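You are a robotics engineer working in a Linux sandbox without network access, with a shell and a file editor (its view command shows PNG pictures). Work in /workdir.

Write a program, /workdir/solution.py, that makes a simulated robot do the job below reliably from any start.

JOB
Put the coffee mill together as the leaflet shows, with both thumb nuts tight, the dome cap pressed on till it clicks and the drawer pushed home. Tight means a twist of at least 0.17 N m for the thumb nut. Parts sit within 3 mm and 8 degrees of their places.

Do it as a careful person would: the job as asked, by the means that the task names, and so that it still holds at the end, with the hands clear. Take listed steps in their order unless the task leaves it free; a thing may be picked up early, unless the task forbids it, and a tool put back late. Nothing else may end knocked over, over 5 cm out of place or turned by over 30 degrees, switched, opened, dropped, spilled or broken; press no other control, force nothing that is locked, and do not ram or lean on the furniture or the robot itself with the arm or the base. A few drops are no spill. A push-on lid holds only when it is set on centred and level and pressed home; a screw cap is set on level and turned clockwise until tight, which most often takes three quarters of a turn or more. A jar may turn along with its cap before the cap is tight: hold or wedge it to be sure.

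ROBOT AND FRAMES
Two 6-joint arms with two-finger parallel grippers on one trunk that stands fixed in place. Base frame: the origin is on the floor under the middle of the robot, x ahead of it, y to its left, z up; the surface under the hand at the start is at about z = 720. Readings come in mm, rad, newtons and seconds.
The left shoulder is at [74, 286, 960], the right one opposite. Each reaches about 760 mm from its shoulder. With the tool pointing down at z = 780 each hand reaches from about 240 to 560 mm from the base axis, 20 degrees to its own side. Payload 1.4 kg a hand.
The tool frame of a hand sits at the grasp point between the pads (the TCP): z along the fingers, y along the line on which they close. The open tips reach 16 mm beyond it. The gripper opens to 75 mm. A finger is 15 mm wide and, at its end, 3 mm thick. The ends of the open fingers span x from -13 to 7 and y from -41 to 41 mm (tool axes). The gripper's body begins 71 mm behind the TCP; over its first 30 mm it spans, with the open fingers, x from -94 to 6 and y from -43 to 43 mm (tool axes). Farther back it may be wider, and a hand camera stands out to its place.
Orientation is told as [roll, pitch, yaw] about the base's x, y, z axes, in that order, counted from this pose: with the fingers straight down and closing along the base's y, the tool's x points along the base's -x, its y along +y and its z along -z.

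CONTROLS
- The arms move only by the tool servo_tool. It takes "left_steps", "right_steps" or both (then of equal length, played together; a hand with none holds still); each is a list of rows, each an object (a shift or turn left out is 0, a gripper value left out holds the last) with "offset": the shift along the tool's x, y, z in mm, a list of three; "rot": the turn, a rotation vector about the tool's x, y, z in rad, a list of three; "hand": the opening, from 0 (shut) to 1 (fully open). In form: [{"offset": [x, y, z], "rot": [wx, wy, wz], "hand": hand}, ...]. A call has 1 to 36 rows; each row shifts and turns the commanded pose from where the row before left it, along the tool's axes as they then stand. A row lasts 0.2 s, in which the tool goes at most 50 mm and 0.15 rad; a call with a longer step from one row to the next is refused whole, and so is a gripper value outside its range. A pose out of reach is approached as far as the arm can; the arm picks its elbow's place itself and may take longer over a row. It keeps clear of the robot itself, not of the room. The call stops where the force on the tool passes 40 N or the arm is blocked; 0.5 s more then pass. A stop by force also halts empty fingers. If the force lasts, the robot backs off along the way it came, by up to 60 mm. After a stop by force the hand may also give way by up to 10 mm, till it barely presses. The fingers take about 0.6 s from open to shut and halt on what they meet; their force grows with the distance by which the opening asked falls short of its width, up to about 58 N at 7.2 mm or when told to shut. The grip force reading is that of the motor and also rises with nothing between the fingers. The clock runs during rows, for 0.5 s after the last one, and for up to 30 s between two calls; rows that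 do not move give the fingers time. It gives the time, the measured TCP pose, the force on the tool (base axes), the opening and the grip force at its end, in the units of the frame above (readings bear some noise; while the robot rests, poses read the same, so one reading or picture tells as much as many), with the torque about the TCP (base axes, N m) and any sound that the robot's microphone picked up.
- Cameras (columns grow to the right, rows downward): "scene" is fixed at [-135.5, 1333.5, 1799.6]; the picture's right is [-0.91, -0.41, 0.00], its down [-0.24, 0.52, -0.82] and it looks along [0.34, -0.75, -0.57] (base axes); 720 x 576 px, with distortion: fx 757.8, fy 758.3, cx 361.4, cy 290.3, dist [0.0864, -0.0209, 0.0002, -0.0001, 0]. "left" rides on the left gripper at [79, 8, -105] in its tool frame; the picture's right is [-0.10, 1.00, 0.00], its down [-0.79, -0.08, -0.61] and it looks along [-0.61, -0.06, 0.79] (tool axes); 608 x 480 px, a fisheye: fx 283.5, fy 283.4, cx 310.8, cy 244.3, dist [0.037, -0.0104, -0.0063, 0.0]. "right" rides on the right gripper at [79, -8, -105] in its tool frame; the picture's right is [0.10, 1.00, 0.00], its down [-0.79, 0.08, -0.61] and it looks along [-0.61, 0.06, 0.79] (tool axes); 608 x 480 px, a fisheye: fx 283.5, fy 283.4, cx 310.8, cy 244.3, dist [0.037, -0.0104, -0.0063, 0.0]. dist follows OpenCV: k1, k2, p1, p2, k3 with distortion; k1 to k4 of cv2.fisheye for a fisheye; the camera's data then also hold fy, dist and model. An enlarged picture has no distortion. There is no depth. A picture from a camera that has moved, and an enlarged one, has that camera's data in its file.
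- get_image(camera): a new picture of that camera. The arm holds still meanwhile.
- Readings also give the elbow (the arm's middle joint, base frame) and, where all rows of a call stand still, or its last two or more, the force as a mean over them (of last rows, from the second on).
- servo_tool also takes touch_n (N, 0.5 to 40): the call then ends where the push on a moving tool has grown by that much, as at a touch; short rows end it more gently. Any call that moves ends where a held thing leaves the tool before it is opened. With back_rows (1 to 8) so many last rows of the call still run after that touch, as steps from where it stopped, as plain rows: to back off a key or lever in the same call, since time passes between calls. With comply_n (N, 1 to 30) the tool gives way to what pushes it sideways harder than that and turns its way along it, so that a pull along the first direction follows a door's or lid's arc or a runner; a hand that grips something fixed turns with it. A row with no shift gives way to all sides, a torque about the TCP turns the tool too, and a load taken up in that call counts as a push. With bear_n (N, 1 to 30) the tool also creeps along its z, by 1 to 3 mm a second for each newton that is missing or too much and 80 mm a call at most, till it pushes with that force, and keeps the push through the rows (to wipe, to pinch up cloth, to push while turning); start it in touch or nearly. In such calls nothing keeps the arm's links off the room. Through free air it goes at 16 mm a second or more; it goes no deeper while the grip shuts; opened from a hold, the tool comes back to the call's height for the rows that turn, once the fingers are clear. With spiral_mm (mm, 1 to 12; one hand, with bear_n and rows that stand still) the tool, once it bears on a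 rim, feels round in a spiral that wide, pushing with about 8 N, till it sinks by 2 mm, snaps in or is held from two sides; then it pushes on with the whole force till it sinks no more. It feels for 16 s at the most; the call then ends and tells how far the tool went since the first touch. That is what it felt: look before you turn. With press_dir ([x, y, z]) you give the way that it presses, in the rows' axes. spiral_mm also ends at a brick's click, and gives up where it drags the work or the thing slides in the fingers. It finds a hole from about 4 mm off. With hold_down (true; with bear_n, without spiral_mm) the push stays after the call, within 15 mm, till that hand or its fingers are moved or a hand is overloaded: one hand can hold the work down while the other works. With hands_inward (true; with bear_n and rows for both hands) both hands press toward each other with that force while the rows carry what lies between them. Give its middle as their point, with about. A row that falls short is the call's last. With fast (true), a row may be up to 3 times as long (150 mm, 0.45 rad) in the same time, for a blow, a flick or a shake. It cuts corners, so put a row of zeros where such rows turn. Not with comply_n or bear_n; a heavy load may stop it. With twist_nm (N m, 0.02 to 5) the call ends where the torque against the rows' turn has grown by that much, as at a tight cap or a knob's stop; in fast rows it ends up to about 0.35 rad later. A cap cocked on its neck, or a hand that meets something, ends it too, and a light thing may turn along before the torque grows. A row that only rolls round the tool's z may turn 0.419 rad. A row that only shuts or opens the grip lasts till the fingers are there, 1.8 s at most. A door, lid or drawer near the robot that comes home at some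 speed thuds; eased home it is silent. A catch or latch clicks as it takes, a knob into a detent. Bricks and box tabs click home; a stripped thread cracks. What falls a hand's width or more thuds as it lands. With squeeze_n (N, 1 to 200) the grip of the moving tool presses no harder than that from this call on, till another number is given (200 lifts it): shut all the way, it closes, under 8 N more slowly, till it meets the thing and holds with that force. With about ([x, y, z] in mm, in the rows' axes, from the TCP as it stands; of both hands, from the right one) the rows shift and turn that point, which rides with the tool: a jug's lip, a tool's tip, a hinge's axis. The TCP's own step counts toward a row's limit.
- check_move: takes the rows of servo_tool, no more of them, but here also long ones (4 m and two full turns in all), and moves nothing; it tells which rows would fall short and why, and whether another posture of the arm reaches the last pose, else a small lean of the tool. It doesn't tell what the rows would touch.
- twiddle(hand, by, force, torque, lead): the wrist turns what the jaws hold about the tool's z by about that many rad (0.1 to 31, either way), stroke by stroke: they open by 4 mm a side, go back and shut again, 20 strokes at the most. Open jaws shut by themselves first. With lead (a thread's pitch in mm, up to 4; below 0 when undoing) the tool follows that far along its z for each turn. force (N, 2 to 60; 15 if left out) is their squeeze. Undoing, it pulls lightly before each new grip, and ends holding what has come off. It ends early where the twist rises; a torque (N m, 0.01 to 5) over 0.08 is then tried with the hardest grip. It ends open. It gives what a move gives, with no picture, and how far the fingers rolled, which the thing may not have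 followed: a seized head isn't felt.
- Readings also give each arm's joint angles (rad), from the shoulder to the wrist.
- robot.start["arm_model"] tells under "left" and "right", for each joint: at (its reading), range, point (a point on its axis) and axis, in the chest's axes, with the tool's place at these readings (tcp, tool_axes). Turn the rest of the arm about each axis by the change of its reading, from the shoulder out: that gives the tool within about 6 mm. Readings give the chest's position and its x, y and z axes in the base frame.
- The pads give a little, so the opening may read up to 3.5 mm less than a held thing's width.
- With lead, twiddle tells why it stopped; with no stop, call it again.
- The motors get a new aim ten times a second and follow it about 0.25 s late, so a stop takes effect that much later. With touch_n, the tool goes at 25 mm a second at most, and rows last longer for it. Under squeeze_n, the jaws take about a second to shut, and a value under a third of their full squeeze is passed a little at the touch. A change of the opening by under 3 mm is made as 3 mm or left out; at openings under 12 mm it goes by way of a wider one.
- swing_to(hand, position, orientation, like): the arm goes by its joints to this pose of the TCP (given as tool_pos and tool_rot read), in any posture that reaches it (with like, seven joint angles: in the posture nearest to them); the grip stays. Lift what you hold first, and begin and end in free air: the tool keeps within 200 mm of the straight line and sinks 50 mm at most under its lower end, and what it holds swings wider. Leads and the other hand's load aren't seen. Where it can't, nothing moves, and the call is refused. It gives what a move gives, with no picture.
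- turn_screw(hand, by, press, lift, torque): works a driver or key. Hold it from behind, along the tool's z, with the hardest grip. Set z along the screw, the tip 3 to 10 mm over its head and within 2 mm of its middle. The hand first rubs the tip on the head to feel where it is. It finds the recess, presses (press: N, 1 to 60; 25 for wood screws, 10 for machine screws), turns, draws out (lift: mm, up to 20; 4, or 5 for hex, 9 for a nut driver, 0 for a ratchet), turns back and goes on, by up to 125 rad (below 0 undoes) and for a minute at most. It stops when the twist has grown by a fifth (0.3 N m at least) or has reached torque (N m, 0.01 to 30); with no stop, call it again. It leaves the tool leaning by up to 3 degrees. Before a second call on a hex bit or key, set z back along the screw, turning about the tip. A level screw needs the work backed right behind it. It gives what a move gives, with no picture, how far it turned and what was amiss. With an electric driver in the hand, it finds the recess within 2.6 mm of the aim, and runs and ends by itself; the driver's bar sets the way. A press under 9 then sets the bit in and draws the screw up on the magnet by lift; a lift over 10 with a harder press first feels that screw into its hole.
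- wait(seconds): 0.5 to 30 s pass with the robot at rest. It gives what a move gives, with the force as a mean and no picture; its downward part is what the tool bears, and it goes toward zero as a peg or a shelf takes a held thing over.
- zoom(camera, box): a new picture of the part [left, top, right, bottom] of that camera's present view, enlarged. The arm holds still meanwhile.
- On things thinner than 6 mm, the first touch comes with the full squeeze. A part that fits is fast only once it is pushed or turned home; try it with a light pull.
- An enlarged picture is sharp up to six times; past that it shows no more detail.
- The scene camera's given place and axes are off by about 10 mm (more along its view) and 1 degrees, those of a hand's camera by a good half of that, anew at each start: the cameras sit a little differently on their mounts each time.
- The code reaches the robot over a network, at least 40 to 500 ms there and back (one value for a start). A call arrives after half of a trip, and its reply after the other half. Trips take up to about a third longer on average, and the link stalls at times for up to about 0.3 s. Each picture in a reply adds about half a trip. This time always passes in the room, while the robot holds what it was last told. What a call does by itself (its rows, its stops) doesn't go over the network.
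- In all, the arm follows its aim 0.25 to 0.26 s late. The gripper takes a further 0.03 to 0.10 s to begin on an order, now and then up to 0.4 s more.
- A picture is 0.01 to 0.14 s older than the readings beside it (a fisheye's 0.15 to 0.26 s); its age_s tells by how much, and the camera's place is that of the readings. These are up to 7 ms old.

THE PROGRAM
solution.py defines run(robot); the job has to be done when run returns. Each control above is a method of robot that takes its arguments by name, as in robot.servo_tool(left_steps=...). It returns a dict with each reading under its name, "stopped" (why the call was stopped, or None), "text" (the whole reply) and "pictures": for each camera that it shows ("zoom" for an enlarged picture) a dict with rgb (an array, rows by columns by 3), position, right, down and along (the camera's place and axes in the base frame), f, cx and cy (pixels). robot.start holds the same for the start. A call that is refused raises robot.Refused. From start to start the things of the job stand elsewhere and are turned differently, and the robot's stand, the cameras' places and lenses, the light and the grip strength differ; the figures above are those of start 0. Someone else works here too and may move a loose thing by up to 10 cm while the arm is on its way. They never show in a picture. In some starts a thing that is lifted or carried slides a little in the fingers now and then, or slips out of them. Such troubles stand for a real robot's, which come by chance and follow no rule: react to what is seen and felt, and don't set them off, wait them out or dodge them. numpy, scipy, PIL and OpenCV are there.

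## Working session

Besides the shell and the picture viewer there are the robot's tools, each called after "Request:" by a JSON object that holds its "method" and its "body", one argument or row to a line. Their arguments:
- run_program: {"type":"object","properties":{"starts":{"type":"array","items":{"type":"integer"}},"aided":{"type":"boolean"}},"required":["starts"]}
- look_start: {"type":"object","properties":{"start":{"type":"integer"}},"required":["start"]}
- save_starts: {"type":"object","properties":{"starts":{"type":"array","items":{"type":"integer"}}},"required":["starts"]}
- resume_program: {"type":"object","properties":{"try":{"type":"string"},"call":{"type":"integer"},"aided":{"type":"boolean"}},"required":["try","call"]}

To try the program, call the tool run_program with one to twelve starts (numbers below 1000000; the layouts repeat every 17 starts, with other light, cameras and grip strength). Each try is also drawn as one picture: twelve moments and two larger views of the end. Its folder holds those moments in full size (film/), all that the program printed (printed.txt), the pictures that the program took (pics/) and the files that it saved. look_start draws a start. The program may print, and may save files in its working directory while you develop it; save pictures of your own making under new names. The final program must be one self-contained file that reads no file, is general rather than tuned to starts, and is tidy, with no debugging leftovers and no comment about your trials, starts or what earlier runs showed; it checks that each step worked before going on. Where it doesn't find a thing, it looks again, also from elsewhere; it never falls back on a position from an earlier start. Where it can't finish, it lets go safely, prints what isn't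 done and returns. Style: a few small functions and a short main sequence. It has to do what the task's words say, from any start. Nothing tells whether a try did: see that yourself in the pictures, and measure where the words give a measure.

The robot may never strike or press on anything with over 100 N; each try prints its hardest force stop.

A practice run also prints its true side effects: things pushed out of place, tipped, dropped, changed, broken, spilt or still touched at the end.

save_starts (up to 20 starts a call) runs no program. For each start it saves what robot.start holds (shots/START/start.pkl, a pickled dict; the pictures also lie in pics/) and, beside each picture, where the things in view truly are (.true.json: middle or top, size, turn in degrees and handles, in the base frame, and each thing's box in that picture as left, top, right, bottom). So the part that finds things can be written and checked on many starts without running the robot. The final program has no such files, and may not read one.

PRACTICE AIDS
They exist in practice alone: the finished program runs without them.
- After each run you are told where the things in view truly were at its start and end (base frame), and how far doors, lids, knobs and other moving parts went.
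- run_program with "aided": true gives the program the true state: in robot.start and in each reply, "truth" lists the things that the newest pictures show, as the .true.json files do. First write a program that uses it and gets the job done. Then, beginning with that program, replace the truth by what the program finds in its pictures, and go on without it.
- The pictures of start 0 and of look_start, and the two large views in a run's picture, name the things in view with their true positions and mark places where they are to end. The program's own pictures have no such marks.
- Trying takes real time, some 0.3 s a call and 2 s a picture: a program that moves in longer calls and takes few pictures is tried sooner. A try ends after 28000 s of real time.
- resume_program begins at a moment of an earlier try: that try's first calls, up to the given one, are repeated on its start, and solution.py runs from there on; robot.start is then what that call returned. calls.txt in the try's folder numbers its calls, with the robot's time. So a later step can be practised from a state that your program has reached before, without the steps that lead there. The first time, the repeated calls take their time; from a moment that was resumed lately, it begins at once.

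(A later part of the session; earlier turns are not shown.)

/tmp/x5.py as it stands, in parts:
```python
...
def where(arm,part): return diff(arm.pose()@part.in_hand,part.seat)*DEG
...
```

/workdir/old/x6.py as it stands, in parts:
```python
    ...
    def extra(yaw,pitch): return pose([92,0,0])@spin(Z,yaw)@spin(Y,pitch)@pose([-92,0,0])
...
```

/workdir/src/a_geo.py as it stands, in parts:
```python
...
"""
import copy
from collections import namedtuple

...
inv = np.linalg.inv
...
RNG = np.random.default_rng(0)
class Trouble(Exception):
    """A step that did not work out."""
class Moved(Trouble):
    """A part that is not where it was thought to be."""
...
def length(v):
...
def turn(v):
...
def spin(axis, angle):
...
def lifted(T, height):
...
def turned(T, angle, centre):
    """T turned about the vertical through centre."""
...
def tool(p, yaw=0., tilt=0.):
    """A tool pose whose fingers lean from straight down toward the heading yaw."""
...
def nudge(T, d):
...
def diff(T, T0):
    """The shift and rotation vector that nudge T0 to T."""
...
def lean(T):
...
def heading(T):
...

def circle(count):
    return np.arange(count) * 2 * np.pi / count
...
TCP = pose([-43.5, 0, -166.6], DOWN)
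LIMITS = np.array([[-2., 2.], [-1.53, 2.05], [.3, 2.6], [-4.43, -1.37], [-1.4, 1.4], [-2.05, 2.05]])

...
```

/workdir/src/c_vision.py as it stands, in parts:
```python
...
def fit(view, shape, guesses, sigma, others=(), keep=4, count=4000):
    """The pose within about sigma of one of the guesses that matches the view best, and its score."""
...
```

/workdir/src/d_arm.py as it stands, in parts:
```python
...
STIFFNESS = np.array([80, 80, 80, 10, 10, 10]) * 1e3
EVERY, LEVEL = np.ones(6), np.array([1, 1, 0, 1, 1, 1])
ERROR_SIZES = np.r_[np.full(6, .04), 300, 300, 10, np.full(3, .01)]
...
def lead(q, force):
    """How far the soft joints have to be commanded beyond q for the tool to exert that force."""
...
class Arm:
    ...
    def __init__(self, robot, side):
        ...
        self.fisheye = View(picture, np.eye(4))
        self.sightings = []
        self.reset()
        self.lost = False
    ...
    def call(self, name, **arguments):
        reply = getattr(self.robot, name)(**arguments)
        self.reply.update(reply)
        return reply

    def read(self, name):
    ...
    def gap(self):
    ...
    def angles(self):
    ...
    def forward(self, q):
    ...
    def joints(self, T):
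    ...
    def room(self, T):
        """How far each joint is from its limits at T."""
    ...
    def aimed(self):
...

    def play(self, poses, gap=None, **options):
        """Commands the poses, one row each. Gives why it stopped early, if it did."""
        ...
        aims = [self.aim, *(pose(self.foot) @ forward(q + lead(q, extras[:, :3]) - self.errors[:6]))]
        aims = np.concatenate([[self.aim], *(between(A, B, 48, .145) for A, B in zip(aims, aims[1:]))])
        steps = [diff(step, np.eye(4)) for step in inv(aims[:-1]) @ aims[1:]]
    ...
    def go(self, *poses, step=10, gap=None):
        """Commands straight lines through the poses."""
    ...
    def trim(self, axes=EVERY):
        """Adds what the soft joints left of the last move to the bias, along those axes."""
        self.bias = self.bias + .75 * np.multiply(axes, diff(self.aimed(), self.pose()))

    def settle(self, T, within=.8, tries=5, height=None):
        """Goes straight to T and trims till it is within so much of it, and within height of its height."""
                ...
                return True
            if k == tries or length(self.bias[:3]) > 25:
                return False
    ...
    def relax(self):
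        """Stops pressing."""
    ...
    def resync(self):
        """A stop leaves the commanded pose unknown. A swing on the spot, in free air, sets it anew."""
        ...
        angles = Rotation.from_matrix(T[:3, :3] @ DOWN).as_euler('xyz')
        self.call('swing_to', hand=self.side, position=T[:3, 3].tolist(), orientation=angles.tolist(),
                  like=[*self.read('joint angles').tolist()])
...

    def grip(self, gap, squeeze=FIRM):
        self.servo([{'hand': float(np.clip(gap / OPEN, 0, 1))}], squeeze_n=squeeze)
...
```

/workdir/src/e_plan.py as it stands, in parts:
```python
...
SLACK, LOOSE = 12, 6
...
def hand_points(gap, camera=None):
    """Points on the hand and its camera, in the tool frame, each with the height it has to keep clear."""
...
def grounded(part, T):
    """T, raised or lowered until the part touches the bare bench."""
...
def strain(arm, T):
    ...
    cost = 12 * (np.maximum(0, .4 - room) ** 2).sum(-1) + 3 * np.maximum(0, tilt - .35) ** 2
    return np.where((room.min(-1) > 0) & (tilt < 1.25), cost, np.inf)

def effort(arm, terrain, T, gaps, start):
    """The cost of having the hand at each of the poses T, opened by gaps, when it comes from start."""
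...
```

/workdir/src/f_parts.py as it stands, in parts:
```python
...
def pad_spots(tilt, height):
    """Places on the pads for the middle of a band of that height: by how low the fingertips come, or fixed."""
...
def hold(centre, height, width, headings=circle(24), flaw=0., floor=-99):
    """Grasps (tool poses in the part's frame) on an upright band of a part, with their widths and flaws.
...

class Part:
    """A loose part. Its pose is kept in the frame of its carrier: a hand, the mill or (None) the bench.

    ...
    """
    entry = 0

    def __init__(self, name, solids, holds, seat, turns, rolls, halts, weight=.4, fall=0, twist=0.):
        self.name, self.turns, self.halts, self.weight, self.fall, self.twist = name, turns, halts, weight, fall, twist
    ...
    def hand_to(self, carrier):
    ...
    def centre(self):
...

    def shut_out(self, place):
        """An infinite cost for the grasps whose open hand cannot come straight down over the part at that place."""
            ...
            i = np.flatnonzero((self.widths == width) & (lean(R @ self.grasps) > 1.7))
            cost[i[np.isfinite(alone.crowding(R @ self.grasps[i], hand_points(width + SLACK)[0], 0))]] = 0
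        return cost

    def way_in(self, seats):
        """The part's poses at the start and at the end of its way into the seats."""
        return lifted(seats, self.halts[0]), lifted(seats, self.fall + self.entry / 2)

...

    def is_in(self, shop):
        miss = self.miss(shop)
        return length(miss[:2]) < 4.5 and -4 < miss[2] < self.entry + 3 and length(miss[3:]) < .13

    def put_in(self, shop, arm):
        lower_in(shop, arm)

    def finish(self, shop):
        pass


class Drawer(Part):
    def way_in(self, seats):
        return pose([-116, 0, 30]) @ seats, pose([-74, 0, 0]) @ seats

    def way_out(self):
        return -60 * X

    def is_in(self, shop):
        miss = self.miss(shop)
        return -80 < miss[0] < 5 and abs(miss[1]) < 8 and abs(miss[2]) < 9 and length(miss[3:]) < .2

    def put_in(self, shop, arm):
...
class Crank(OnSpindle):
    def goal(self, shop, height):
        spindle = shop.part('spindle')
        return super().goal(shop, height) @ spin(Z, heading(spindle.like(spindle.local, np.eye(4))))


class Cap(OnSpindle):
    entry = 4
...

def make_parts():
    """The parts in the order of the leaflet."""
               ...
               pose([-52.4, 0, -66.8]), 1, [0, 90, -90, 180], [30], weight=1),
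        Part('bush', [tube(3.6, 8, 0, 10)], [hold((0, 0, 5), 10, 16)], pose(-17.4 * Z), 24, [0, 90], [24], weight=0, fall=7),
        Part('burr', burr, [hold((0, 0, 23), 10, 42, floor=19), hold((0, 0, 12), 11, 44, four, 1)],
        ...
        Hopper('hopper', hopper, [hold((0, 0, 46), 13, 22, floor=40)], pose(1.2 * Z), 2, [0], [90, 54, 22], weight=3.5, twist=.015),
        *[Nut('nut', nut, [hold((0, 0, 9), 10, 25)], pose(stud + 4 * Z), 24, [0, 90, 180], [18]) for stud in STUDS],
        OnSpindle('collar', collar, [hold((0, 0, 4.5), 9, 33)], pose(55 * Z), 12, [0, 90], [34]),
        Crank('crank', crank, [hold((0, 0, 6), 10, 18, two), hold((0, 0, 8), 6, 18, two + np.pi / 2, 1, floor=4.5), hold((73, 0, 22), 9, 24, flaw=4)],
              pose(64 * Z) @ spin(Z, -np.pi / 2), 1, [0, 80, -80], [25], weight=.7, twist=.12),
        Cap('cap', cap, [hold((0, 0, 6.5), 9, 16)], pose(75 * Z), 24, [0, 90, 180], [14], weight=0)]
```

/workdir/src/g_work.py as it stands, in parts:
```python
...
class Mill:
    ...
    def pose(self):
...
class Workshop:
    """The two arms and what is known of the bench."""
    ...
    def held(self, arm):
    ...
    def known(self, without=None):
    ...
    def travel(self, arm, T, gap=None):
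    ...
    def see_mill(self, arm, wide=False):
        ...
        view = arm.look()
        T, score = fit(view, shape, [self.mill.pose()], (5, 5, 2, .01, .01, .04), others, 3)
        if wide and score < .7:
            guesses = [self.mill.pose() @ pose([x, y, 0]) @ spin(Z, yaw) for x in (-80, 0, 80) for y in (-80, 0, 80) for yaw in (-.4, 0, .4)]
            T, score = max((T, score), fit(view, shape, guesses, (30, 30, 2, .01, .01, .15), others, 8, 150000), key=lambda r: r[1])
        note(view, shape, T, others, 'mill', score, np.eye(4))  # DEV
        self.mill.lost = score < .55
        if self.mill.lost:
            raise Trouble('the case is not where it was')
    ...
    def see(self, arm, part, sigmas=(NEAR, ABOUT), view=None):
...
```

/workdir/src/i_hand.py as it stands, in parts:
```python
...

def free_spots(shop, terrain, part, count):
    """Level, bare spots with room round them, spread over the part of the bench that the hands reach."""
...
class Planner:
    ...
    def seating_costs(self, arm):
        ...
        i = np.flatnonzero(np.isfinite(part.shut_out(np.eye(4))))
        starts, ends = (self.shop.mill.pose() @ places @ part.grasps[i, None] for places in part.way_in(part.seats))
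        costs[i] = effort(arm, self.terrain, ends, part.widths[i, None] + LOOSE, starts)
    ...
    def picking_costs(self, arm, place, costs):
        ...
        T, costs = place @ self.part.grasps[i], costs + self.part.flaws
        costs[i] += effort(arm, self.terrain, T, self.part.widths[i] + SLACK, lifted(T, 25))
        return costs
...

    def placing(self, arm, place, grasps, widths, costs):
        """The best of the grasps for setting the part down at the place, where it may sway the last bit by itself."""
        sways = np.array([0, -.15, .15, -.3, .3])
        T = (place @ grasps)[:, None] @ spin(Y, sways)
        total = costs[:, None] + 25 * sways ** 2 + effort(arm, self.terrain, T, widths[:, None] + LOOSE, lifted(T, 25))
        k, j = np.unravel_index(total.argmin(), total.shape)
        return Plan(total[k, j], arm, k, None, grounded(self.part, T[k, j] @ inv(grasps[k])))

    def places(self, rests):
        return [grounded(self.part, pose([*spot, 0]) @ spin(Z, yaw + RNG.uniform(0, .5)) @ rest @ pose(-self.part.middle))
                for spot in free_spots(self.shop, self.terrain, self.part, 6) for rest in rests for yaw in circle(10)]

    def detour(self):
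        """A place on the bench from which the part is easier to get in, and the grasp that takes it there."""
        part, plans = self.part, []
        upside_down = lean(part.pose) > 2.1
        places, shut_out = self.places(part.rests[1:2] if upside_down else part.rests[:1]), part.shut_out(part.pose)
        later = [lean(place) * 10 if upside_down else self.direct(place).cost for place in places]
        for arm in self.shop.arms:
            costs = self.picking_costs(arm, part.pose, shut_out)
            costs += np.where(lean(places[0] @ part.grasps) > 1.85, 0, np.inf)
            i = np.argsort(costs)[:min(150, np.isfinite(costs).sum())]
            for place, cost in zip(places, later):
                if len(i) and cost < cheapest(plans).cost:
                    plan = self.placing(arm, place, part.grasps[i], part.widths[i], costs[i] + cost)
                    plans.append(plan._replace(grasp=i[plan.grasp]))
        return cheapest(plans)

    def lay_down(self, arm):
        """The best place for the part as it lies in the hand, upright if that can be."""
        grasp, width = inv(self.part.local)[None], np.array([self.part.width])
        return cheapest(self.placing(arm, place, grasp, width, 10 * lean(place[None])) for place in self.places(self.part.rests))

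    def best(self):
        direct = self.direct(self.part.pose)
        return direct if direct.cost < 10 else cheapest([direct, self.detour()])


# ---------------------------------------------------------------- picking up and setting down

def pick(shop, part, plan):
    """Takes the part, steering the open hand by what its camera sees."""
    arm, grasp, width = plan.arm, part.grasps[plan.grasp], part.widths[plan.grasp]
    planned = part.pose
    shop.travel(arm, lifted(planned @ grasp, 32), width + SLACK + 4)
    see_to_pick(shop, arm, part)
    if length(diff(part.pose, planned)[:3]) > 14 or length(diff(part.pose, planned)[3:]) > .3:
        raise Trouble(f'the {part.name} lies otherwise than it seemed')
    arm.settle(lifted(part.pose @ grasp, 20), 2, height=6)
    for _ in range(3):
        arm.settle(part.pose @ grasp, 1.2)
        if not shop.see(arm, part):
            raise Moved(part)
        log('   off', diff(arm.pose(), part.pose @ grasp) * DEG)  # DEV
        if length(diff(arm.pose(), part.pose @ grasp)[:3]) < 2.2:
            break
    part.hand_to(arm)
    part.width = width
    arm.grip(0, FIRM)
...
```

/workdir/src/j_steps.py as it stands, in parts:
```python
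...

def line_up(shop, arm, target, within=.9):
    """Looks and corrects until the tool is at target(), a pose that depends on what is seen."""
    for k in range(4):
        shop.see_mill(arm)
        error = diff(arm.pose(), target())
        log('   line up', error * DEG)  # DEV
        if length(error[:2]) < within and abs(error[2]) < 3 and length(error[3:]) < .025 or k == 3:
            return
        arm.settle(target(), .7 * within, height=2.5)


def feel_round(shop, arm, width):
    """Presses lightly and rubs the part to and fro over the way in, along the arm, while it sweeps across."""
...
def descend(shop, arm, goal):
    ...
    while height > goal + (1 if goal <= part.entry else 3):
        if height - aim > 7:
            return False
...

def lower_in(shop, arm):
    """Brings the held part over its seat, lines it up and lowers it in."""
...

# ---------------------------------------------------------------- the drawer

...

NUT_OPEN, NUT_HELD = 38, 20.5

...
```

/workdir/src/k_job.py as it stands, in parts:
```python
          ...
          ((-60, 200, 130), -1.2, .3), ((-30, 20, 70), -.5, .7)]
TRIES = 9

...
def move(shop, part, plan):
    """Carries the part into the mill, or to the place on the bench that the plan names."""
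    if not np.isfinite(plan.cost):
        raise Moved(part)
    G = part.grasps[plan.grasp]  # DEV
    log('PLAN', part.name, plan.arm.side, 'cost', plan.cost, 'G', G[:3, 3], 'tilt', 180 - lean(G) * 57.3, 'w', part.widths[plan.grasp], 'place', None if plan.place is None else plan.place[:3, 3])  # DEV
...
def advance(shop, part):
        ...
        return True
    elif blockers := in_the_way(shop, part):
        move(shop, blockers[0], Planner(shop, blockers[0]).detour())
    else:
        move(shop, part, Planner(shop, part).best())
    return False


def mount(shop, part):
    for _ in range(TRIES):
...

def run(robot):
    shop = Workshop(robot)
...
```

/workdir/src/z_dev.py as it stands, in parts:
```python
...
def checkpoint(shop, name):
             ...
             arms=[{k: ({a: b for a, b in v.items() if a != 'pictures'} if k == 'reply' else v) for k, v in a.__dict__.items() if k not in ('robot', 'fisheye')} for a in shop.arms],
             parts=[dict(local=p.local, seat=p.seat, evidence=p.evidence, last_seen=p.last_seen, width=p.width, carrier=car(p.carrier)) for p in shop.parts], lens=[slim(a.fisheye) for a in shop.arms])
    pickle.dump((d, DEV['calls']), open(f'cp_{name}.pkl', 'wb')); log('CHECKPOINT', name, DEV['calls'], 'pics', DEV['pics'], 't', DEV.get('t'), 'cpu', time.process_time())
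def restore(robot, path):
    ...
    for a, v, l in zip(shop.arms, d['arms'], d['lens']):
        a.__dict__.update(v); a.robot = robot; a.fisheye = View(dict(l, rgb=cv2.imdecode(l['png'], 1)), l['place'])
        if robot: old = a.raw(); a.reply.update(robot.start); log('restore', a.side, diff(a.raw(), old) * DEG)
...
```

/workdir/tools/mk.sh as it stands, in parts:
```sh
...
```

```bash
cd /workdir && cat tools/ed.py && mkdir -p old/v4 && cp src/*.py old/v4/ && cat > /tmp/e1.py <<'EOF'
exec(open('/workdir/tools/ed.py').read())
# ---- arm
sub('d_arm', "        self.sightings = []\n", "        self.sightings, self.clicks = [], 0\n")
sub('d_arm', "        self.reply.update(reply)\n        return reply", "        self.reply.update(reply)\n        self.clicks += 'snap' in reply['text'] or 'click' in reply['text']\n        return reply")
between_('d_arm', "    def play(self", "        aims = np.concatenate([[self.aim], *(between", '''    def play(self, poses, gap=None, forces=None, **options):
        """Commands the poses, one row each. Gives why it stopped early, if it did."""
        extras = np.linspace(self.applied, np.r_[self.force, self.bias], len(poses) + 1)[1:]
        if forces is not None:
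            extras[:, :3] = forces
        q = self.joints(np.array([nudge(T, extra[3:]) for T, extra in zip(poses, extras)]))
        q = np.clip(q + lead(q, extras[:, :3]) - self.errors[:6], LIMITS[:, 0] + .03, LIMITS[:, 1] - .03)
        aims = [self.aim, *(pose(self.foot) @ forward(q))]
''')
sub('d_arm', "        self.bias = self.bias + .75 * np.multiply(axes, diff(self.aimed(), self.pose()))",
    "        self.bias = np.clip(self.bias + .75 * np.multiply(axes, diff(self.aimed(), self.pose())), -MOST_BIAS, MOST_BIAS)")
sub('d_arm', "            if k == tries or length(self.bias[:3]) > 25:", "            if k == tries:")
sub('d_arm', "EVERY, LEVEL =", "MOST_BIAS = np.array([12, 12, 20, .07, .07, .07])\nEVERY, LEVEL =")
sub('a_geo', "def circle(count):", '''def levelled(T):
    return pose(T[:3, 3] * [1, 1, 0]) @ spin(Z, heading(T))


def circle(count):''')
# ---- workshop
sub('g_work', "fit(view, shape, [self.mill.pose()], (5, 5, 2, .01, .01, .04), others, 3)", "fit(view, shape, [levelled(self.mill.pose())], (5, 5, 2, .01, .01, .04), others, 3)")
sub('g_work', "guesses = [self.mill.pose() @ pose([x, y, 0])", "guesses = [levelled(self.mill.pose()) @ pose([x, y, 0])")
sub('g_work', "        self.mill.lost = score < .55\n", "        self.mill.lost = score < (.38 if length(diff(T, self.mill.pose())[:2]) < 3 and not wide else .55)\n")
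# ---- parts
sub('f_parts', "class Part:\n", '''def hold_ends(height):
    """Grasps on the two ends of a small cylinder that lies on its side."""
    G = [pose(height / 2 * Z) @ spin(Z, circle(24)) @ spin(X, side) @ tool((0, 0, 0)) @ pose(-np.array(spot))
         for side in (-np.pi / 2, np.pi / 2) for spot in ((0, 0, 12), (-1, 0, 9))]
    return np.concatenate(G), np.full(96, height), np.ones(96)


class Part:
''')
sub('f_parts', "    entry = 0\n\n    def __init__", "    entry, slack = 0, SLACK\n\n    def __init__")
sub('f_parts', "hand_points(width + SLACK)[0]", "hand_points(width + self.slack)[0]")
sub('f_parts', "    def shut_out(self, place):", '''    def readings(self):
        """The poses that the part may be taken to have."""
        flipped = self.pose @ pose(self.middle) @ spin(X, np.pi) @ pose(-self.middle)
        reversible = self.name in ('bush', 'collar')
        return [T for T in (self.pose, flipped) if lean(T) < 2.1] if reversible else [self.pose]

    def shut_out(self, place):''')
sub('f_parts', "    def way_in(self, seats):\n        \"\"\"The part's poses at the start and at the end of its way into the seats.\"\"\"\n        return lifted(seats, self.halts[0]), lifted(seats, self.fall + self.entry / 2)",
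    "    def way_in(self, shop):\n        \"\"\"The part's poses at the start and at the end of its way into each of its seats.\"\"\"\n        seats = self.goal(shop, 0) @ inv(self.seat) @ self.seats\n        return lifted(seats, self.halts[0]), lifted(seats, self.fall + self.entry / 2)")
sub('f_parts', "    def way_in(self, seats):\n        return pose([-116, 0, 30]) @ seats, pose([-74, 0, 0]) @ seats", "    def way_in(self, shop):\n        return (shop.mill.pose() @ pose(shift) @ self.seats for shift in ([-116, 0, 30], [-74, 0, 0]))")
between_('f_parts', "class Cap(OnSpindle):", "def make_parts", '''    def is_in(self, shop):
        miss = self.miss(shop)
        return length(miss[:2]) < 4.5 and abs(miss[2]) < 4 and lean(self.pose) < .2

    def finish(self, shop):
        aim_crank(shop, self)


class Cap(OnSpindle):
    entry, clicked = 4, False

    def is_in(self, shop):
        return self.clicked

    def put_in(self, shop, arm):
        clicks = arm.clicks
        lower_in(shop, arm)
        press_on(shop, arm, clicks)
        self.clicked = arm.clicks > clicks


''')
sub('f_parts', "np.eye(4))))\n\n\n    def is_in", "np.eye(4))))\n\n    def is_in")
sub('f_parts', "[hold((0, 0, 5), 10, 16)]", "[hold((0, 0, 5), 10, 16), hold_ends(10)]")
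sub('f_parts', "[hold((0, 0, 9), 10, 25)]", "[hold((0, 0, 9), 10, 25), hold_ends(14)]")
sub('f_parts', "[hold((0, 0, 4.5), 9, 33)]", "[hold((0, 0, 4.5), 9, 33), hold_ends(9)]")
sub('f_parts', "[hold((0, 0, 6.5), 9, 16)]", "[hold((0, 0, 6.5), 9, 16), hold_ends(17)]")
# ---- planner
sub('i_hand', "(self.shop.mill.pose() @ places @ part.grasps[i, None] for places in part.way_in(part.seats))", "(places @ part.grasps[i, None] for places in part.way_in(self.shop))")
sub('i_hand', "self.part.widths[i] + SLACK, lifted", "self.part.widths[i] + self.part.slack, lifted")
between_('i_hand', "    def placing(self", "    def lay_down", '''    def placing(self, arm, place, grasps, widths, costs):
        """The best of the grasps for setting the part down at the place, where it may sway the last bit by itself."""
        alike = place @ spin(Z, circle(self.part.turns))[:, None] @ grasps
        sways = np.array([0, -.15, .15, -.3, .3])
        T = alike[lean(alike).round(3).argmax(0), np.arange(len(grasps)), None] @ spin(Y, sways)
        total = costs[:, None] + 25 * sways ** 2 + effort(arm, self.terrain, T, widths[:, None] + LOOSE, lifted(T, 25))
        k, j = np.unravel_index(total.argmin(), total.shape)
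        return Plan(total[k, j], arm, k, None, grounded(self.part, T[k, j] @ inv(grasps[k])))

    def places(self, rest):
        return [grounded(self.part, pose([*spot, 0]) @ spin(Z, yaw + RNG.uniform(0, .5)) @ rest @ pose(-self.part.middle))
                for spot in free_spots(self.shop, self.terrain, self.part, 6) for yaw in circle(10)]

    def detour(self, rest):
        """A place on the bench, in that rest, from which the part is easier to get in, and the grasp that takes it there."""
        part, plans, places = self.part, [], self.places(rest)
        later = [min(self.direct(place).cost, 40 + 10 * place[0, 2]) + 5 * lean(rest) for place in places]
        fits = (lean(rest @ spin(Z, circle(part.turns))[:, None] @ part.grasps) > 1.85).any(0)
        shut_out = np.where(fits, part.shut_out(part.pose), np.inf)
        for arm in self.shop.arms:
            costs = self.picking_costs(arm, part.pose, shut_out)
            i = np.argsort(costs)[:min(150, np.isfinite(costs).sum())]
            for place, cost in zip(places, later):
                if len(i) and cost < cheapest(plans).cost:
                    plan = self.placing(arm, place, part.grasps[i], part.widths[i], costs[i] + cost)
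                    plans.append(plan._replace(grasp=i[plan.grasp]))
        return cheapest(plans)

''')
between_('i_hand', "        return cheapest(self.placing(arm, place, grasp, width", "# ---------------------------------------------------------------- picking up", '''        return cheapest(self.placing(arm, place, grasp, width, 10 * lean(place[None]))
                        for rest in self.part.rests for place in self.places(rest))

    def best(self, aside):
        """The direct way if it is easy and the part is not just to be put aside, else the easiest of all."""
        plan = NO_PLAN if aside else self.direct(self.part.pose)
        for rest in self.part.rests[lean(self.part.rests) < 2.1]:
            if plan.cost > 10 + 10 * lean(rest):
                plan = cheapest([plan, self.detour(rest)])
        return plan


def plan_for(shop, part, aside=False):
    """Plans the part's next move, with the fingers opened less where there is little room."""
    planner, options = Planner(shop, part), []
    for slack, handicap in (SLACK, 0), (SLACK / 2, 15):
        for T in part.readings():
            if not options or min(option[0] for option in options) > 10 + handicap:
                part.slack, part.pose = slack, T
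                plan = planner.best(aside)
                options.append((plan.cost + handicap, plan, slack, T))
    _, plan, part.slack, part.pose = min(options, key=lambda option: option[0])
    return plan


''')
between_('i_hand', "def pick(shop, part, plan):", "    part.hand_to(arm)\n", '''def reach_for(shop, arm, part, grasp, gap):
    """Brings the open hand round the part, steering it by what its camera sees."""
    planned = part.pose
    shop.travel(arm, lifted(planned @ grasp, 32), gap)
    see_to_pick(shop, arm, part)
    if length(diff(part.pose, planned)[:3]) > 14 or length(diff(part.pose, planned)[3:]) > .3:
        raise Trouble(f'the {part.name} lies otherwise than it seemed')
    arm.settle(lifted(part.pose @ grasp, 20), 2, height=6)
    for _ in range(3):
        arm.settle(part.pose @ grasp, 1.2)
        if not shop.see(arm, part):
            raise Moved(part)
        log('   off', diff(arm.pose(), part.pose @ grasp) * DEG)  # DEV
        if length(diff(arm.pose(), part.pose @ grasp)[:3]) < 2.2:
            break


def pick(shop, part, plan):
    """Takes the part and lifts it."""
    arm, width = plan.arm, part.widths[plan.grasp]
    reach_for(shop, arm, part, part.grasps[plan.grasp], width + 1.3 * part.slack)
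''')
sub('i_hand', "def free_spots(", '''def neighbours(shop, part):
    """The loose parts that lie close by this one, the nearest first."""
    gaps = {p: length(p.centre() - part.centre()) - p.radius - part.radius for p in shop.known(part) if p.carrier is None}
    return sorted((p for p in gaps if gaps[p] < 40), key=gaps.get)


def free_spots(''')
# ---- steps
between_('j_steps', "def line_up(", "def feel_round", '''def line_up(shop, arm, target, within=.9):
    """Looks and corrects until the tool is at target(), a pose that depends on what is seen. Gives whether it is near."""
    for k in range(4):
        shop.see_mill(arm)
        error = diff(arm.pose(), target())
        log('   line up', error * DEG)  # DEV
        if length(error[:2]) < within and abs(error[2]) < 3 and length(error[3:]) < .025 or k == 3:
            return length(error[:2]) < 3
        arm.settle(target(), .7 * within, height=2.5)


''')
sub('j_steps', "        if height - aim > 7:", "        if height - aim > 7 + part.weight / 2:")
between_('j_steps', "def lower_in(", "# ---------------------------------------------------------------- the drawer", '''def enter(shop, arm):
    """Lowers the held part from halt to halt into its seat. Gives whether it is seen to be there."""
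    part = shop.held(arm)
    for height, goal in zip(part.halts, [*part.halts[1:], part.entry]):
        lined_up = height > 80 or line_up(shop, arm, lambda: tool_for(shop, arm, height))
        if not (lined_up and sink(shop, arm, goal)):
            return False
    shop.see_mill(arm)
    shop.see_held(arm)
    log('   entered', part.miss(shop) * DEG)  # DEV
    return length(part.miss(shop)[:2]) < 4.5


def lower_in(shop, arm):
    """Brings the held part over its seat, lines it up and lowers it in."""
    part = shop.held(arm)
    shop.travel(arm, tool_for(shop, arm, part.halts[0] + 8))
    for _ in range(3):
        shop.see_mill(arm)
        shop.see_held(arm)
        arm.settle(tool_for(shop, arm, part.halts[0]), 1, height=2.5)
        if enter(shop, arm):
            return
        arm.force, arm.bias = part.weight * Z, np.zeros(6)
        arm.go(lifted(arm.pose(), 12), tool_for(shop, arm, part.halts[0] + 12), step=5)
        arm.resync()
    raise Trouble(f'the {part.name} does not go in')


def press_on(shop, arm, clicks):
    """Presses the held cap straight down in short pushes, each harder than the last, till it clicks."""
    cap = shop.held(arm)
    checkpoint(shop, 'cap_on')  # DEV
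    arm.force = -4 * Z
    arm.go(tool_for(shop, arm, 2))
    T = tool_for(shop, arm, 0)
    for force in 14, 20, 26, 32, 38:
        ramp = np.linspace(force, 4, int(np.ceil((force - 4) / 5.5)), endpoint=False)
        forces = np.outer(np.r_[ramp[::-1], ramp, 4], -Z)
        if arm.clicks > clicks or arm.lost and force > 32:
            return
        stopped = arm.play([T] * len(forces), forces=forces)
        log('   press', force, cap.miss(shop) * DEG, arm.read('wrist_force'), arm.gap())  # DEV
        if length(cap.miss(shop)[:3]) > 10:
            return


def aim_crank(shop, crank):
    """Turns the crank by its knob till it points the way that the leaflet shows."""
    def wrong_by():
        return np.clip(heading(inv(shop.mill.pose() @ crank.seat) @ crank.pose), -.7, .7)

    for _ in range(7):
        log('   crank off', wrong_by() * 57.3, 'lean', lean(crank.pose) * 57.3)  # DEV
        if abs(wrong_by()) < .05:
            return
        i = np.flatnonzero((crank.grasps[:, 0, 3] > 50) & np.isfinite(crank.shut_out(crank.pose)))
        T, terrain = crank.pose @ crank.grasps[i], shop.terrain(crank)
        costs = [crank.flaws[i] + effort(arm, terrain, T, 40, turned(T, -wrong_by(), crank.pose[:3, 3])) for arm in shop.arms]
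        side, k = np.unravel_index(np.argmin(costs), np.shape(costs))
        arm = shop.arms[side]
        reach_for(shop, arm, crank, crank.grasps[i[k]], 40)
        shop.see_mill(arm)
        arm.grip(18)
        arc = turned(arm.pose(), np.linspace(0, -wrong_by(), 6)[1:], crank.pose[:3, 3])
        crank.pose = turned(crank.pose, -wrong_by(), crank.pose[:3, 3])
        arm.go(*arc, step=5)
        arm.settle(arc[-1], 1, 2, height=5)
        arm.grip(40)
        arm.settle(lifted(arm.pose(), 25), 5)
        shop.see_mill(arm)
        if not shop.see(arm, crank):
            raise Moved(crank)
    raise Trouble('the crank does not stay turned')


''')
s = open('/workdir/src/j_steps.py').read()
s = s[:s.index("NUT_OPEN, NUT_HELD")] + '''NUT_OPEN, NUT_LIGHT, NUT_FIRM, PITCH = 38, 20.5, 16, 1.15


def best_stroke(shop, nut):
    """The arm, the grasp and the first and last heading of a long, easy stroke on the nut."""
    terrain, headings, strokes = shop.terrain(nut), np.radians(np.arange(180, -181, -5)), []
    for arm in shop.arms:
        for tilt in np.radians(np.arange(0, 61, 6)):
            grasp = tool((0, 0, 9), 0., tilt) @ pose(-np.array(pad_spots(tilt, 10)[2]))
            T = shop.mill.pose() @ pose(nut.seat[:3, 3] + 2 * Z) @ spin(Z, headings) @ grasp
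            costs = effort(arm, terrain, T, NUT_OPEN, T) + np.where((arm.room(T) > [.15, .15, .25, .15, .15, .15]).all(1), 0, 30)
            for steps in range(3, 19):
                worst = np.lib.stride_tricks.sliding_window_view(costs, steps + 1).max(1)
                k = worst.argmin()
                strokes.append((worst[k] + 130 / steps, arm, grasp, headings[k], headings[k + steps]))
    return min(strokes, key=lambda stroke: stroke[0])[1:]


def stroke(arm, poses, firm):
    """Grips the nut, turns it through the poses, lets go and turns back. Gives whether the nut withstood the turn."""
    arm.force = -1.5 * Z
    stopped = arm.play(poses[[0, *range(len(poses))]], NUT_FIRM if firm else NUT_LIGHT, twist_nm=.25 if firm else .15)
    withstood = bool(stopped) or length(diff(arm.pose(), poses[-1])[:2]) > 5
    log('   firm' if firm else '   light', 'gap', arm.gap(), 'off', diff(arm.pose(), poses[-1]) * DEG, 'M', arm.read('wrist_torque')[2], 'grip', arm.read('finger_force'), withstood)  # DEV
    if withstood:
        arm.relax()
        arm.grip(NUT_OPEN)
    else:
        arm.force = 0 * Z
        arm.play(poses[[-1, *range(len(poses) - 1, -1, -1 - firm), 0]], NUT_OPEN)
        arm.trim(.5 * EVERY)
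    return withstood


def tighten(shop, nut):
    """Screws the nut down with long, light strokes and then short, firm ones, till it has twice withstood those."""
    arm, grasp, first, last = best_stroke(shop, nut)
    log('stroke', arm.side, 'tilt', 180 - lean(grasp) * 57.3, first * 57.3, last * 57.3)  # DEV

    def at(angles):
        return pose(nut.pose[:3, 3], shop.mill.pose()[:3, :3]) @ spin(Z, angles) @ grasp

    def look():
        shop.see_mill(arm)
        if not (shop.see(arm, nut) and nut.is_in(shop)):
            raise Moved(nut)

    astride, withstood, proofs = False, False, 0
    for _ in range(22):
        if not astride:
            shop.travel(arm, lifted(at(first), 18), NUT_OPEN)
            look()
        arm.settle(at(first), 1.5, 3)
        look()
        for _ in range(6):
            astride = arm.settle(at(first), 2.2, 3, height=2.5)
            if not astride:
                log('   astray', diff(arm.pose(), at(first)) * DEG)  # DEV
                break
            firm = withstood or nut.miss(shop)[2] < 1.8
            angle = min(first - last, .7 if firm else 2)
            withstood = stroke(arm, at(np.linspace(first, first - angle, 2 + int(angle / (.08 if firm else .13)))), firm)
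            proofs = (proofs + firm) * withstood
            if withstood:
                astride = False
                break
            nut.pose = lifted(nut.pose, -np.clip(nut.miss(shop)[2], 0, PITCH * angle / 2 / np.pi))
        if proofs == 2:
            break
    arm.settle(lifted(arm.pose(), 25), 5)
    look()
    if proofs < 2 or nut.miss(shop)[2] > 3.5:
        raise Trouble('the nut is not down')
'''
open('/workdir/src/j_steps.py', 'w').write(s)
# ---- job
sub('k_job', "TRIES = 9", "TRIES = 11")
sub('k_job', "    if not np.isfinite(plan.cost):\n        raise Moved(part)\n", "    if not np.isfinite(plan.cost):\n        raise Moved(part)\n")
between_('k_job', "    elif blockers := in_the_way", "    return False\n\n\ndef mount", '''    elif blockers := in_the_way(shop, part):
        move(shop, blockers[0], plan_for(shop, blockers[0], aside=True))
    elif np.isfinite((plan := plan_for(shop, part)).cost) or not neighbours(shop, part):
        move(shop, part, plan)
    else:
        neighbour = neighbours(shop, part)[0]
        move(shop, neighbour, plan_for(shop, neighbour, aside=True))
''')
s = open('/workdir/src/k_job.py').read()
s = s[:s.index("def run(robot):")] + '''def check_over(shop):
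    """Looks once more at the parts that may have shifted since they went in, and sets them right."""
    for part in shop.part('crank'), shop.part('drawer'):
        arm = overlook(shop, part.centre()[:2] - [40, 0], 0, part.centre()[2] + 110, .5)
        shop.see_mill(arm)
        if not shop.see(arm, part):
            raise Trouble(f'the {part.name} could not be checked at the end')
        log('  final', part.name, part.miss(shop) * DEG)  # DEV
        part.finish(shop)


def withdraw(shop):
    """Lets go of whatever the hands hold and takes them clear."""
    for arm in shop.arms:
        for step in empty_hand, Workshop.park:
            try:
                step(shop, arm)
            except Trouble as trouble:
                print(f'While withdrawing: {trouble}.')


def run(robot):
    shop = Workshop(robot)
    try:
        prepare(shop)
        if all(part.carrier is shop.mill or mount(shop, part) for part in shop.parts):
            check_over(shop)
    except Trouble as trouble:
        print(f'Stopping: {trouble}.')
    withdraw(shop)
    missing = [part.name for part in shop.parts if part.carrier is not shop.mill]
    print(f'Not done: {", ".join(missing)}.' if missing else 'The coffee mill is put together.')
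'''
open('/workdir/src/k_job.py', 'w').write(s)
EOF
python /tmp/e1.py && : > /tmp/m.py && tools/mk.sh /tmp/m.py && cat tools/lib.py && ls runs/028_start8 | grep cp_; ls runs/028_start3 | grep cp_
```

```text
def sub(f,a,b,n=1):
    f=f if '/' in f else '/workdir/src/'+f+'.py'
    s=open(f).read(); assert a in s,(f,a); open(f,'w').write(s.replace(a,b,n))
def between_(f,a,b,new):
    """replace from the start of a up to (not including) b"""
    f=f if '/' in f else '/workdir/src/'+f+'.py'
    s=open(f).read(); i=s.index(a); j=len(s) if b is None else s.index(b,i+1); open(f,'w').write(s[:i]+new+s[j:])
import glob,json,pickle,sys,os,time
for f in sorted(glob.glob('/workdir/src/[a-y]_*.py')): exec(open(f).read())
_cwd=os.getcwd();os.chdir('/tmp');exec(open('/workdir/src/z_dev.py').read());os.chdir(_cwd)
log=print=builtins.print
def note(*a,**k): pass
np.set_printoptions(precision=2,suppress=True,linewidth=170)
DEG=np.array([1,1,1,57.3,57.3,57.3])
def load_pic(png):
    d=json.load(open(png[:-4]+'.json'));d['rgb']=cv2.imread(png)[...,::-1].copy();return d
def unslim(d): return View(dict(d,rgb=cv2.imdecode(d['png'],1)),d['place'])
def draw(view, items, others=(),gamma=1):
    im = (255*(view.rgb/255.)**gamma).astype(np.uint8).copy()
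    for shape, T in items:
        for u in view.contour(shape, T, others)[2]:
            cv2.circle(im, tuple(np.round(u * 16).astype(int)), 12, (0, 255, 0), -1, cv2.LINE_AA, 4)
    return im
def sheet(ims,out,cols,w,flip=True):
    ims=[cv2.resize(i[::-1,::-1] if flip else i,(w,int(w*i.shape[0]/i.shape[1])),interpolation=cv2.INTER_AREA if w<i.shape[1] else cv2.INTER_CUBIC) for i in ims]
    h=max(i.shape[0] for i in ims);S=np.zeros((h*-(-len(ims)//cols),w*cols,3),np.uint8)
    for k,i in enumerate(ims): S[k//cols*h:k//cols*h+i.shape[0],k%cols*w:k%cols*w+w]=i
    cv2.imwrite(out,S[...,::-1])
cp_0drawer.pkl
cp_cal.pkl
cp_drawer_held.pkl
cp_drawer_in.pkl
cp_found.pkl
cp_0drawer.pkl
cp_1bush.pkl
cp_2burr.pkl
cp_3spindle.pkl
cp_4hopper.pkl
cp_5nut.pkl
cp_burr_held.pkl
cp_burr_in.pkl
cp_bush_held.pkl
cp_bush_in.pkl
cp_cal.pkl
cp_drawer_held.pkl
cp_drawer_in.pkl
cp_found.pkl
cp_hopper_held.pkl
cp_hopper_in.pkl
cp_nut_held.pkl
cp_nut_in.pkl
cp_snug551.pkl
cp_spindle_held.pkl
cp_spindle_in.pkl
```

```bash
cd /workdir && cat > /tmp/e2.py <<'EOF'
exec(open('/workdir/tools/ed.py').read())
sub('a_geo', "LIMITS = np.array([[-2., 2.], [-1.53, 2.05], [.3, 2.6], [-4.43, -1.37], [-1.4, 1.4], [-2.05, 2.05]])", "LIMITS = np.array([[-2., 2.], [-1.5, 2.02], [.3, 2.6], [-4.4, -1.4], [-1.4, 1.4], [-2.02, 2.02]])")
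sub('d_arm', "LIMITS[:, 0] + .03, LIMITS[:, 1] - .03)", "*LIMITS.T)")
sub('e_plan', "np.where((room.min(-1) > 0) & (tilt < 1.25)", "np.where((room.min(-1) > .03) & (tilt < 1.25)")
between_('d_arm', "        self.call('swing_to'", "    def grip(", '''        with contextlib.suppress(self.robot.Refused):
            self.call('swing_to', hand=self.side, position=T[:3, 3].tolist(), orientation=angles.tolist(),
                      like=self.read('joint angles').tolist())
            self.lost = False

''')
sub('a_geo', "import copy\n", "import contextlib\nimport copy\n")
sub('j_steps', '''        if arm.clicks > clicks or arm.lost and force > 32:
            return
        stopped = arm.play([T] * len(forces), forces=forces)
        log('   press', force, cap.miss(shop) * DEG, arm.read('wrist_force'), arm.gap())  # DEV
        if length(cap.miss(shop)[:3]) > 10:
            return
''', '''        if arm.clicks > clicks or length(cap.miss(shop)[:3]) > 10:
            return
        arm.play([T] * len(forces), forces=forces)
        log('   press', force, cap.miss(shop) * DEG, arm.read('wrist_force'), arm.gap())  # DEV
''')
sub('z_dev', "a.__dict__.update(v); a.robot = robot;", "a.__dict__.update(v); a.robot = robot;")
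sub('z_dev', "width=p.width, carrier", "width=p.width, clicked=getattr(p, 'clicked', 0), slack=p.slack, carrier")
EOF
python /tmp/e2.py
cat > tools/plans.py <<'EOF'
# simulates the planner on saved 'found' checkpoints, assuming perfect execution
exec(open('/workdir/tools/lib.py').read())
for path in sys.argv[1:]:
    shop = restore(None, path); out = []; t0 = time.time()
    for part in shop.parts:
        if part.carrier is shop.mill: continue
        if part.local is None: out.append(part.name + ' UNKNOWN'); part.pose = part.goal(shop, 0); part.hand_to(shop.mill); continue
        s = part.name
        for k in range(5):
            b = in_the_way(shop, part)
            if b:
                plan = plan_for(shop, b[0], True); s += f' [aside {b[0].name} {plan.cost:.0f}]'
                if plan.place is not None: b[0].pose = upright_or_resting(b[0], plan.place)
                continue
            plan = plan_for(shop, part); s += f' {plan.arm.side[0] if plan.arm else "-"}{plan.cost:.0f}' + ('t' if part.slack < SLACK else '')
            if not np.isfinite(plan.cost): break
            if plan.place is None: part.seat = plan.seat; break
            part.pose = grounded(part, upright_or_resting(part, plan.place)); s += f'>lean{lean(part.pose)*57.3:.0f}'
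        part.pose = part.goal(shop, 0)
        if part.name == 'nut':
            arm, g, a, b = best_stroke(shop, part); s += f' ({arm.side[0]} t{180-lean(g)*57.3:.0f} {a*57.3:.0f}..{b*57.3:.0f})'
        if part.name == 'crank':
            for ang in (-.7, .7):
                P = part.pose @ spin(Z, ang)
                i = np.flatnonzero((part.grasps[:, 0, 3] > 50) & np.isfinite(part.shut_out(P))); T = P @ part.grasps[i]
                s += ' aim%.0f' % np.min([part.flaws[i] + effort(arm, shop.terrain(part), T, 40, turned(T, -ang, P[:3, 3])) for arm in shop.arms])
        part.hand_to(shop.mill); out.append(s)
    print(path.split('/')[1], ' | '.join(out), f'{time.time()-t0:.0f}s')
EOF
export OMP_NUM_THREADS=1; (python tools/plans.py runs/028_start{8,3,0,2}/cp_found.pkl > /tmp/p1 2>&1 &  python tools/plans.py runs/028_start{5,6,7,14}/cp_found.pkl runs/027_start{4,11,15,10}/cp_found.pkl > /tmp/p2 2>&1; wait); cat /tmp/p1 /tmp/p2
```

```text
028_start8 drawer [aside bush 10] l1>lean0 r1 | bush r2 | burr r2 | spindle r0 | hopper r4 | nut r2 (r t60 75..35) | nut r1 (l t30 10..-80) | collar r2 | crank r5 aim4 aim4 | cap r4 42s
028_start3 drawer l1>lean0 r1 | bush r5 | burr r2 | spindle r1 | hopper l5 | nut r2 (r t60 70..30) | nut r1 (l t30 15..-75) | collar r2 | crank r10>lean0 r5 aim4 aim5 | cap r5 19s
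028_start0 drawer l2 | bush r4 | burr r6 | spindle r15>lean98 r4 | hopper l4 | nut r2 (r t48 80..35) | nut r2 (l t24 10..-80) | collar r1 | crank r4 aim4 aim4 | cap r4 25s
028_start2 drawer [aside bush 6] l1>lean0 r1 | bush l3 | burr r2 | spindle r1 | hopper l3 | nut r2 (r t48 80..35) | nut l2 (l t24 10..-80) | collar r2 | crank r5>lean0 r4 aim4 aim4 | cap r5 34s
028_start5 drawer l1 | bush r5 | burr r2 | spindle r0 | hopper r4 | nut r3 (r t60 75..35) | nut r2 (l t36 10..-80) | collar r2 | crank r4 aim4 aim5 | cap r4 9s
028_start6 drawer l2 | bush l2 | burr r2 | spindle r0 | hopper l3 | nut r2 (r t48 80..35) | nut l1 (l t24 10..-80) | collar l2 | crank r4 aim4 aim4 | cap r5 11s
028_start7 drawer l1 | bush r3 | burr r2 | spindle r0 | hopper l4 | nut r1 (r t48 85..35) | nut r1 (l t24 10..-80) | collar r1 | crank r4 aim4 aim4 | cap r4 12s
028_start14 drawer l5 | bush r9 | burr r4 | spindle r2 | hopper l4 | nut r3 (r t60 70..30) | nut l2 (l t24 10..-80) | collar r3 | crank r6>lean0 r5 aim4 aim5 | cap r6 18s
027_start4 drawer [aside bush 7] l1 | bush r4 | burr r2 | spindle r0 | hopper l4 | nut r2 (r t48 80..35) | nut r1 (l t24 10..-80) | collar r1 | crank r4 aim4 aim4 | cap r3 20s
027_start11 drawer [aside bush 6] l1 | bush r3 | burr r2 | spindle r0 | hopper r2 | nut r1 (r t42 80..35) | nut r1 (l t24 10..-80) | collar l9 | crank r5 aim4 aim4 | cap r6 20s
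027_start15 drawer l5 | bush l5 | burr r4 | spindle r2 | hopper l4 | nut r9 (r t60 70..30) | nut r4 (l t24 10..-80) | collar l6 | crank r5 aim4 aim5 | cap r5 7s
027_start10 drawer l1 | bush r9>lean0 r3 | burr r2 | spindle UNKNOWN | hopper r3 | nut r3 (r t24 60..-20) | nut r2 (l t24 10..-80) | collar r2 | crank r4 aim4 aim4 | cap rinf 65s
```

```bash
cd /workdir && tools/mk.sh /tmp/m.py
free -m
```

```text
               total        used        free      shared  buff/cache   available
Mem:            3984         391        3448          13         388        3593
Swap:              0           0           0
```

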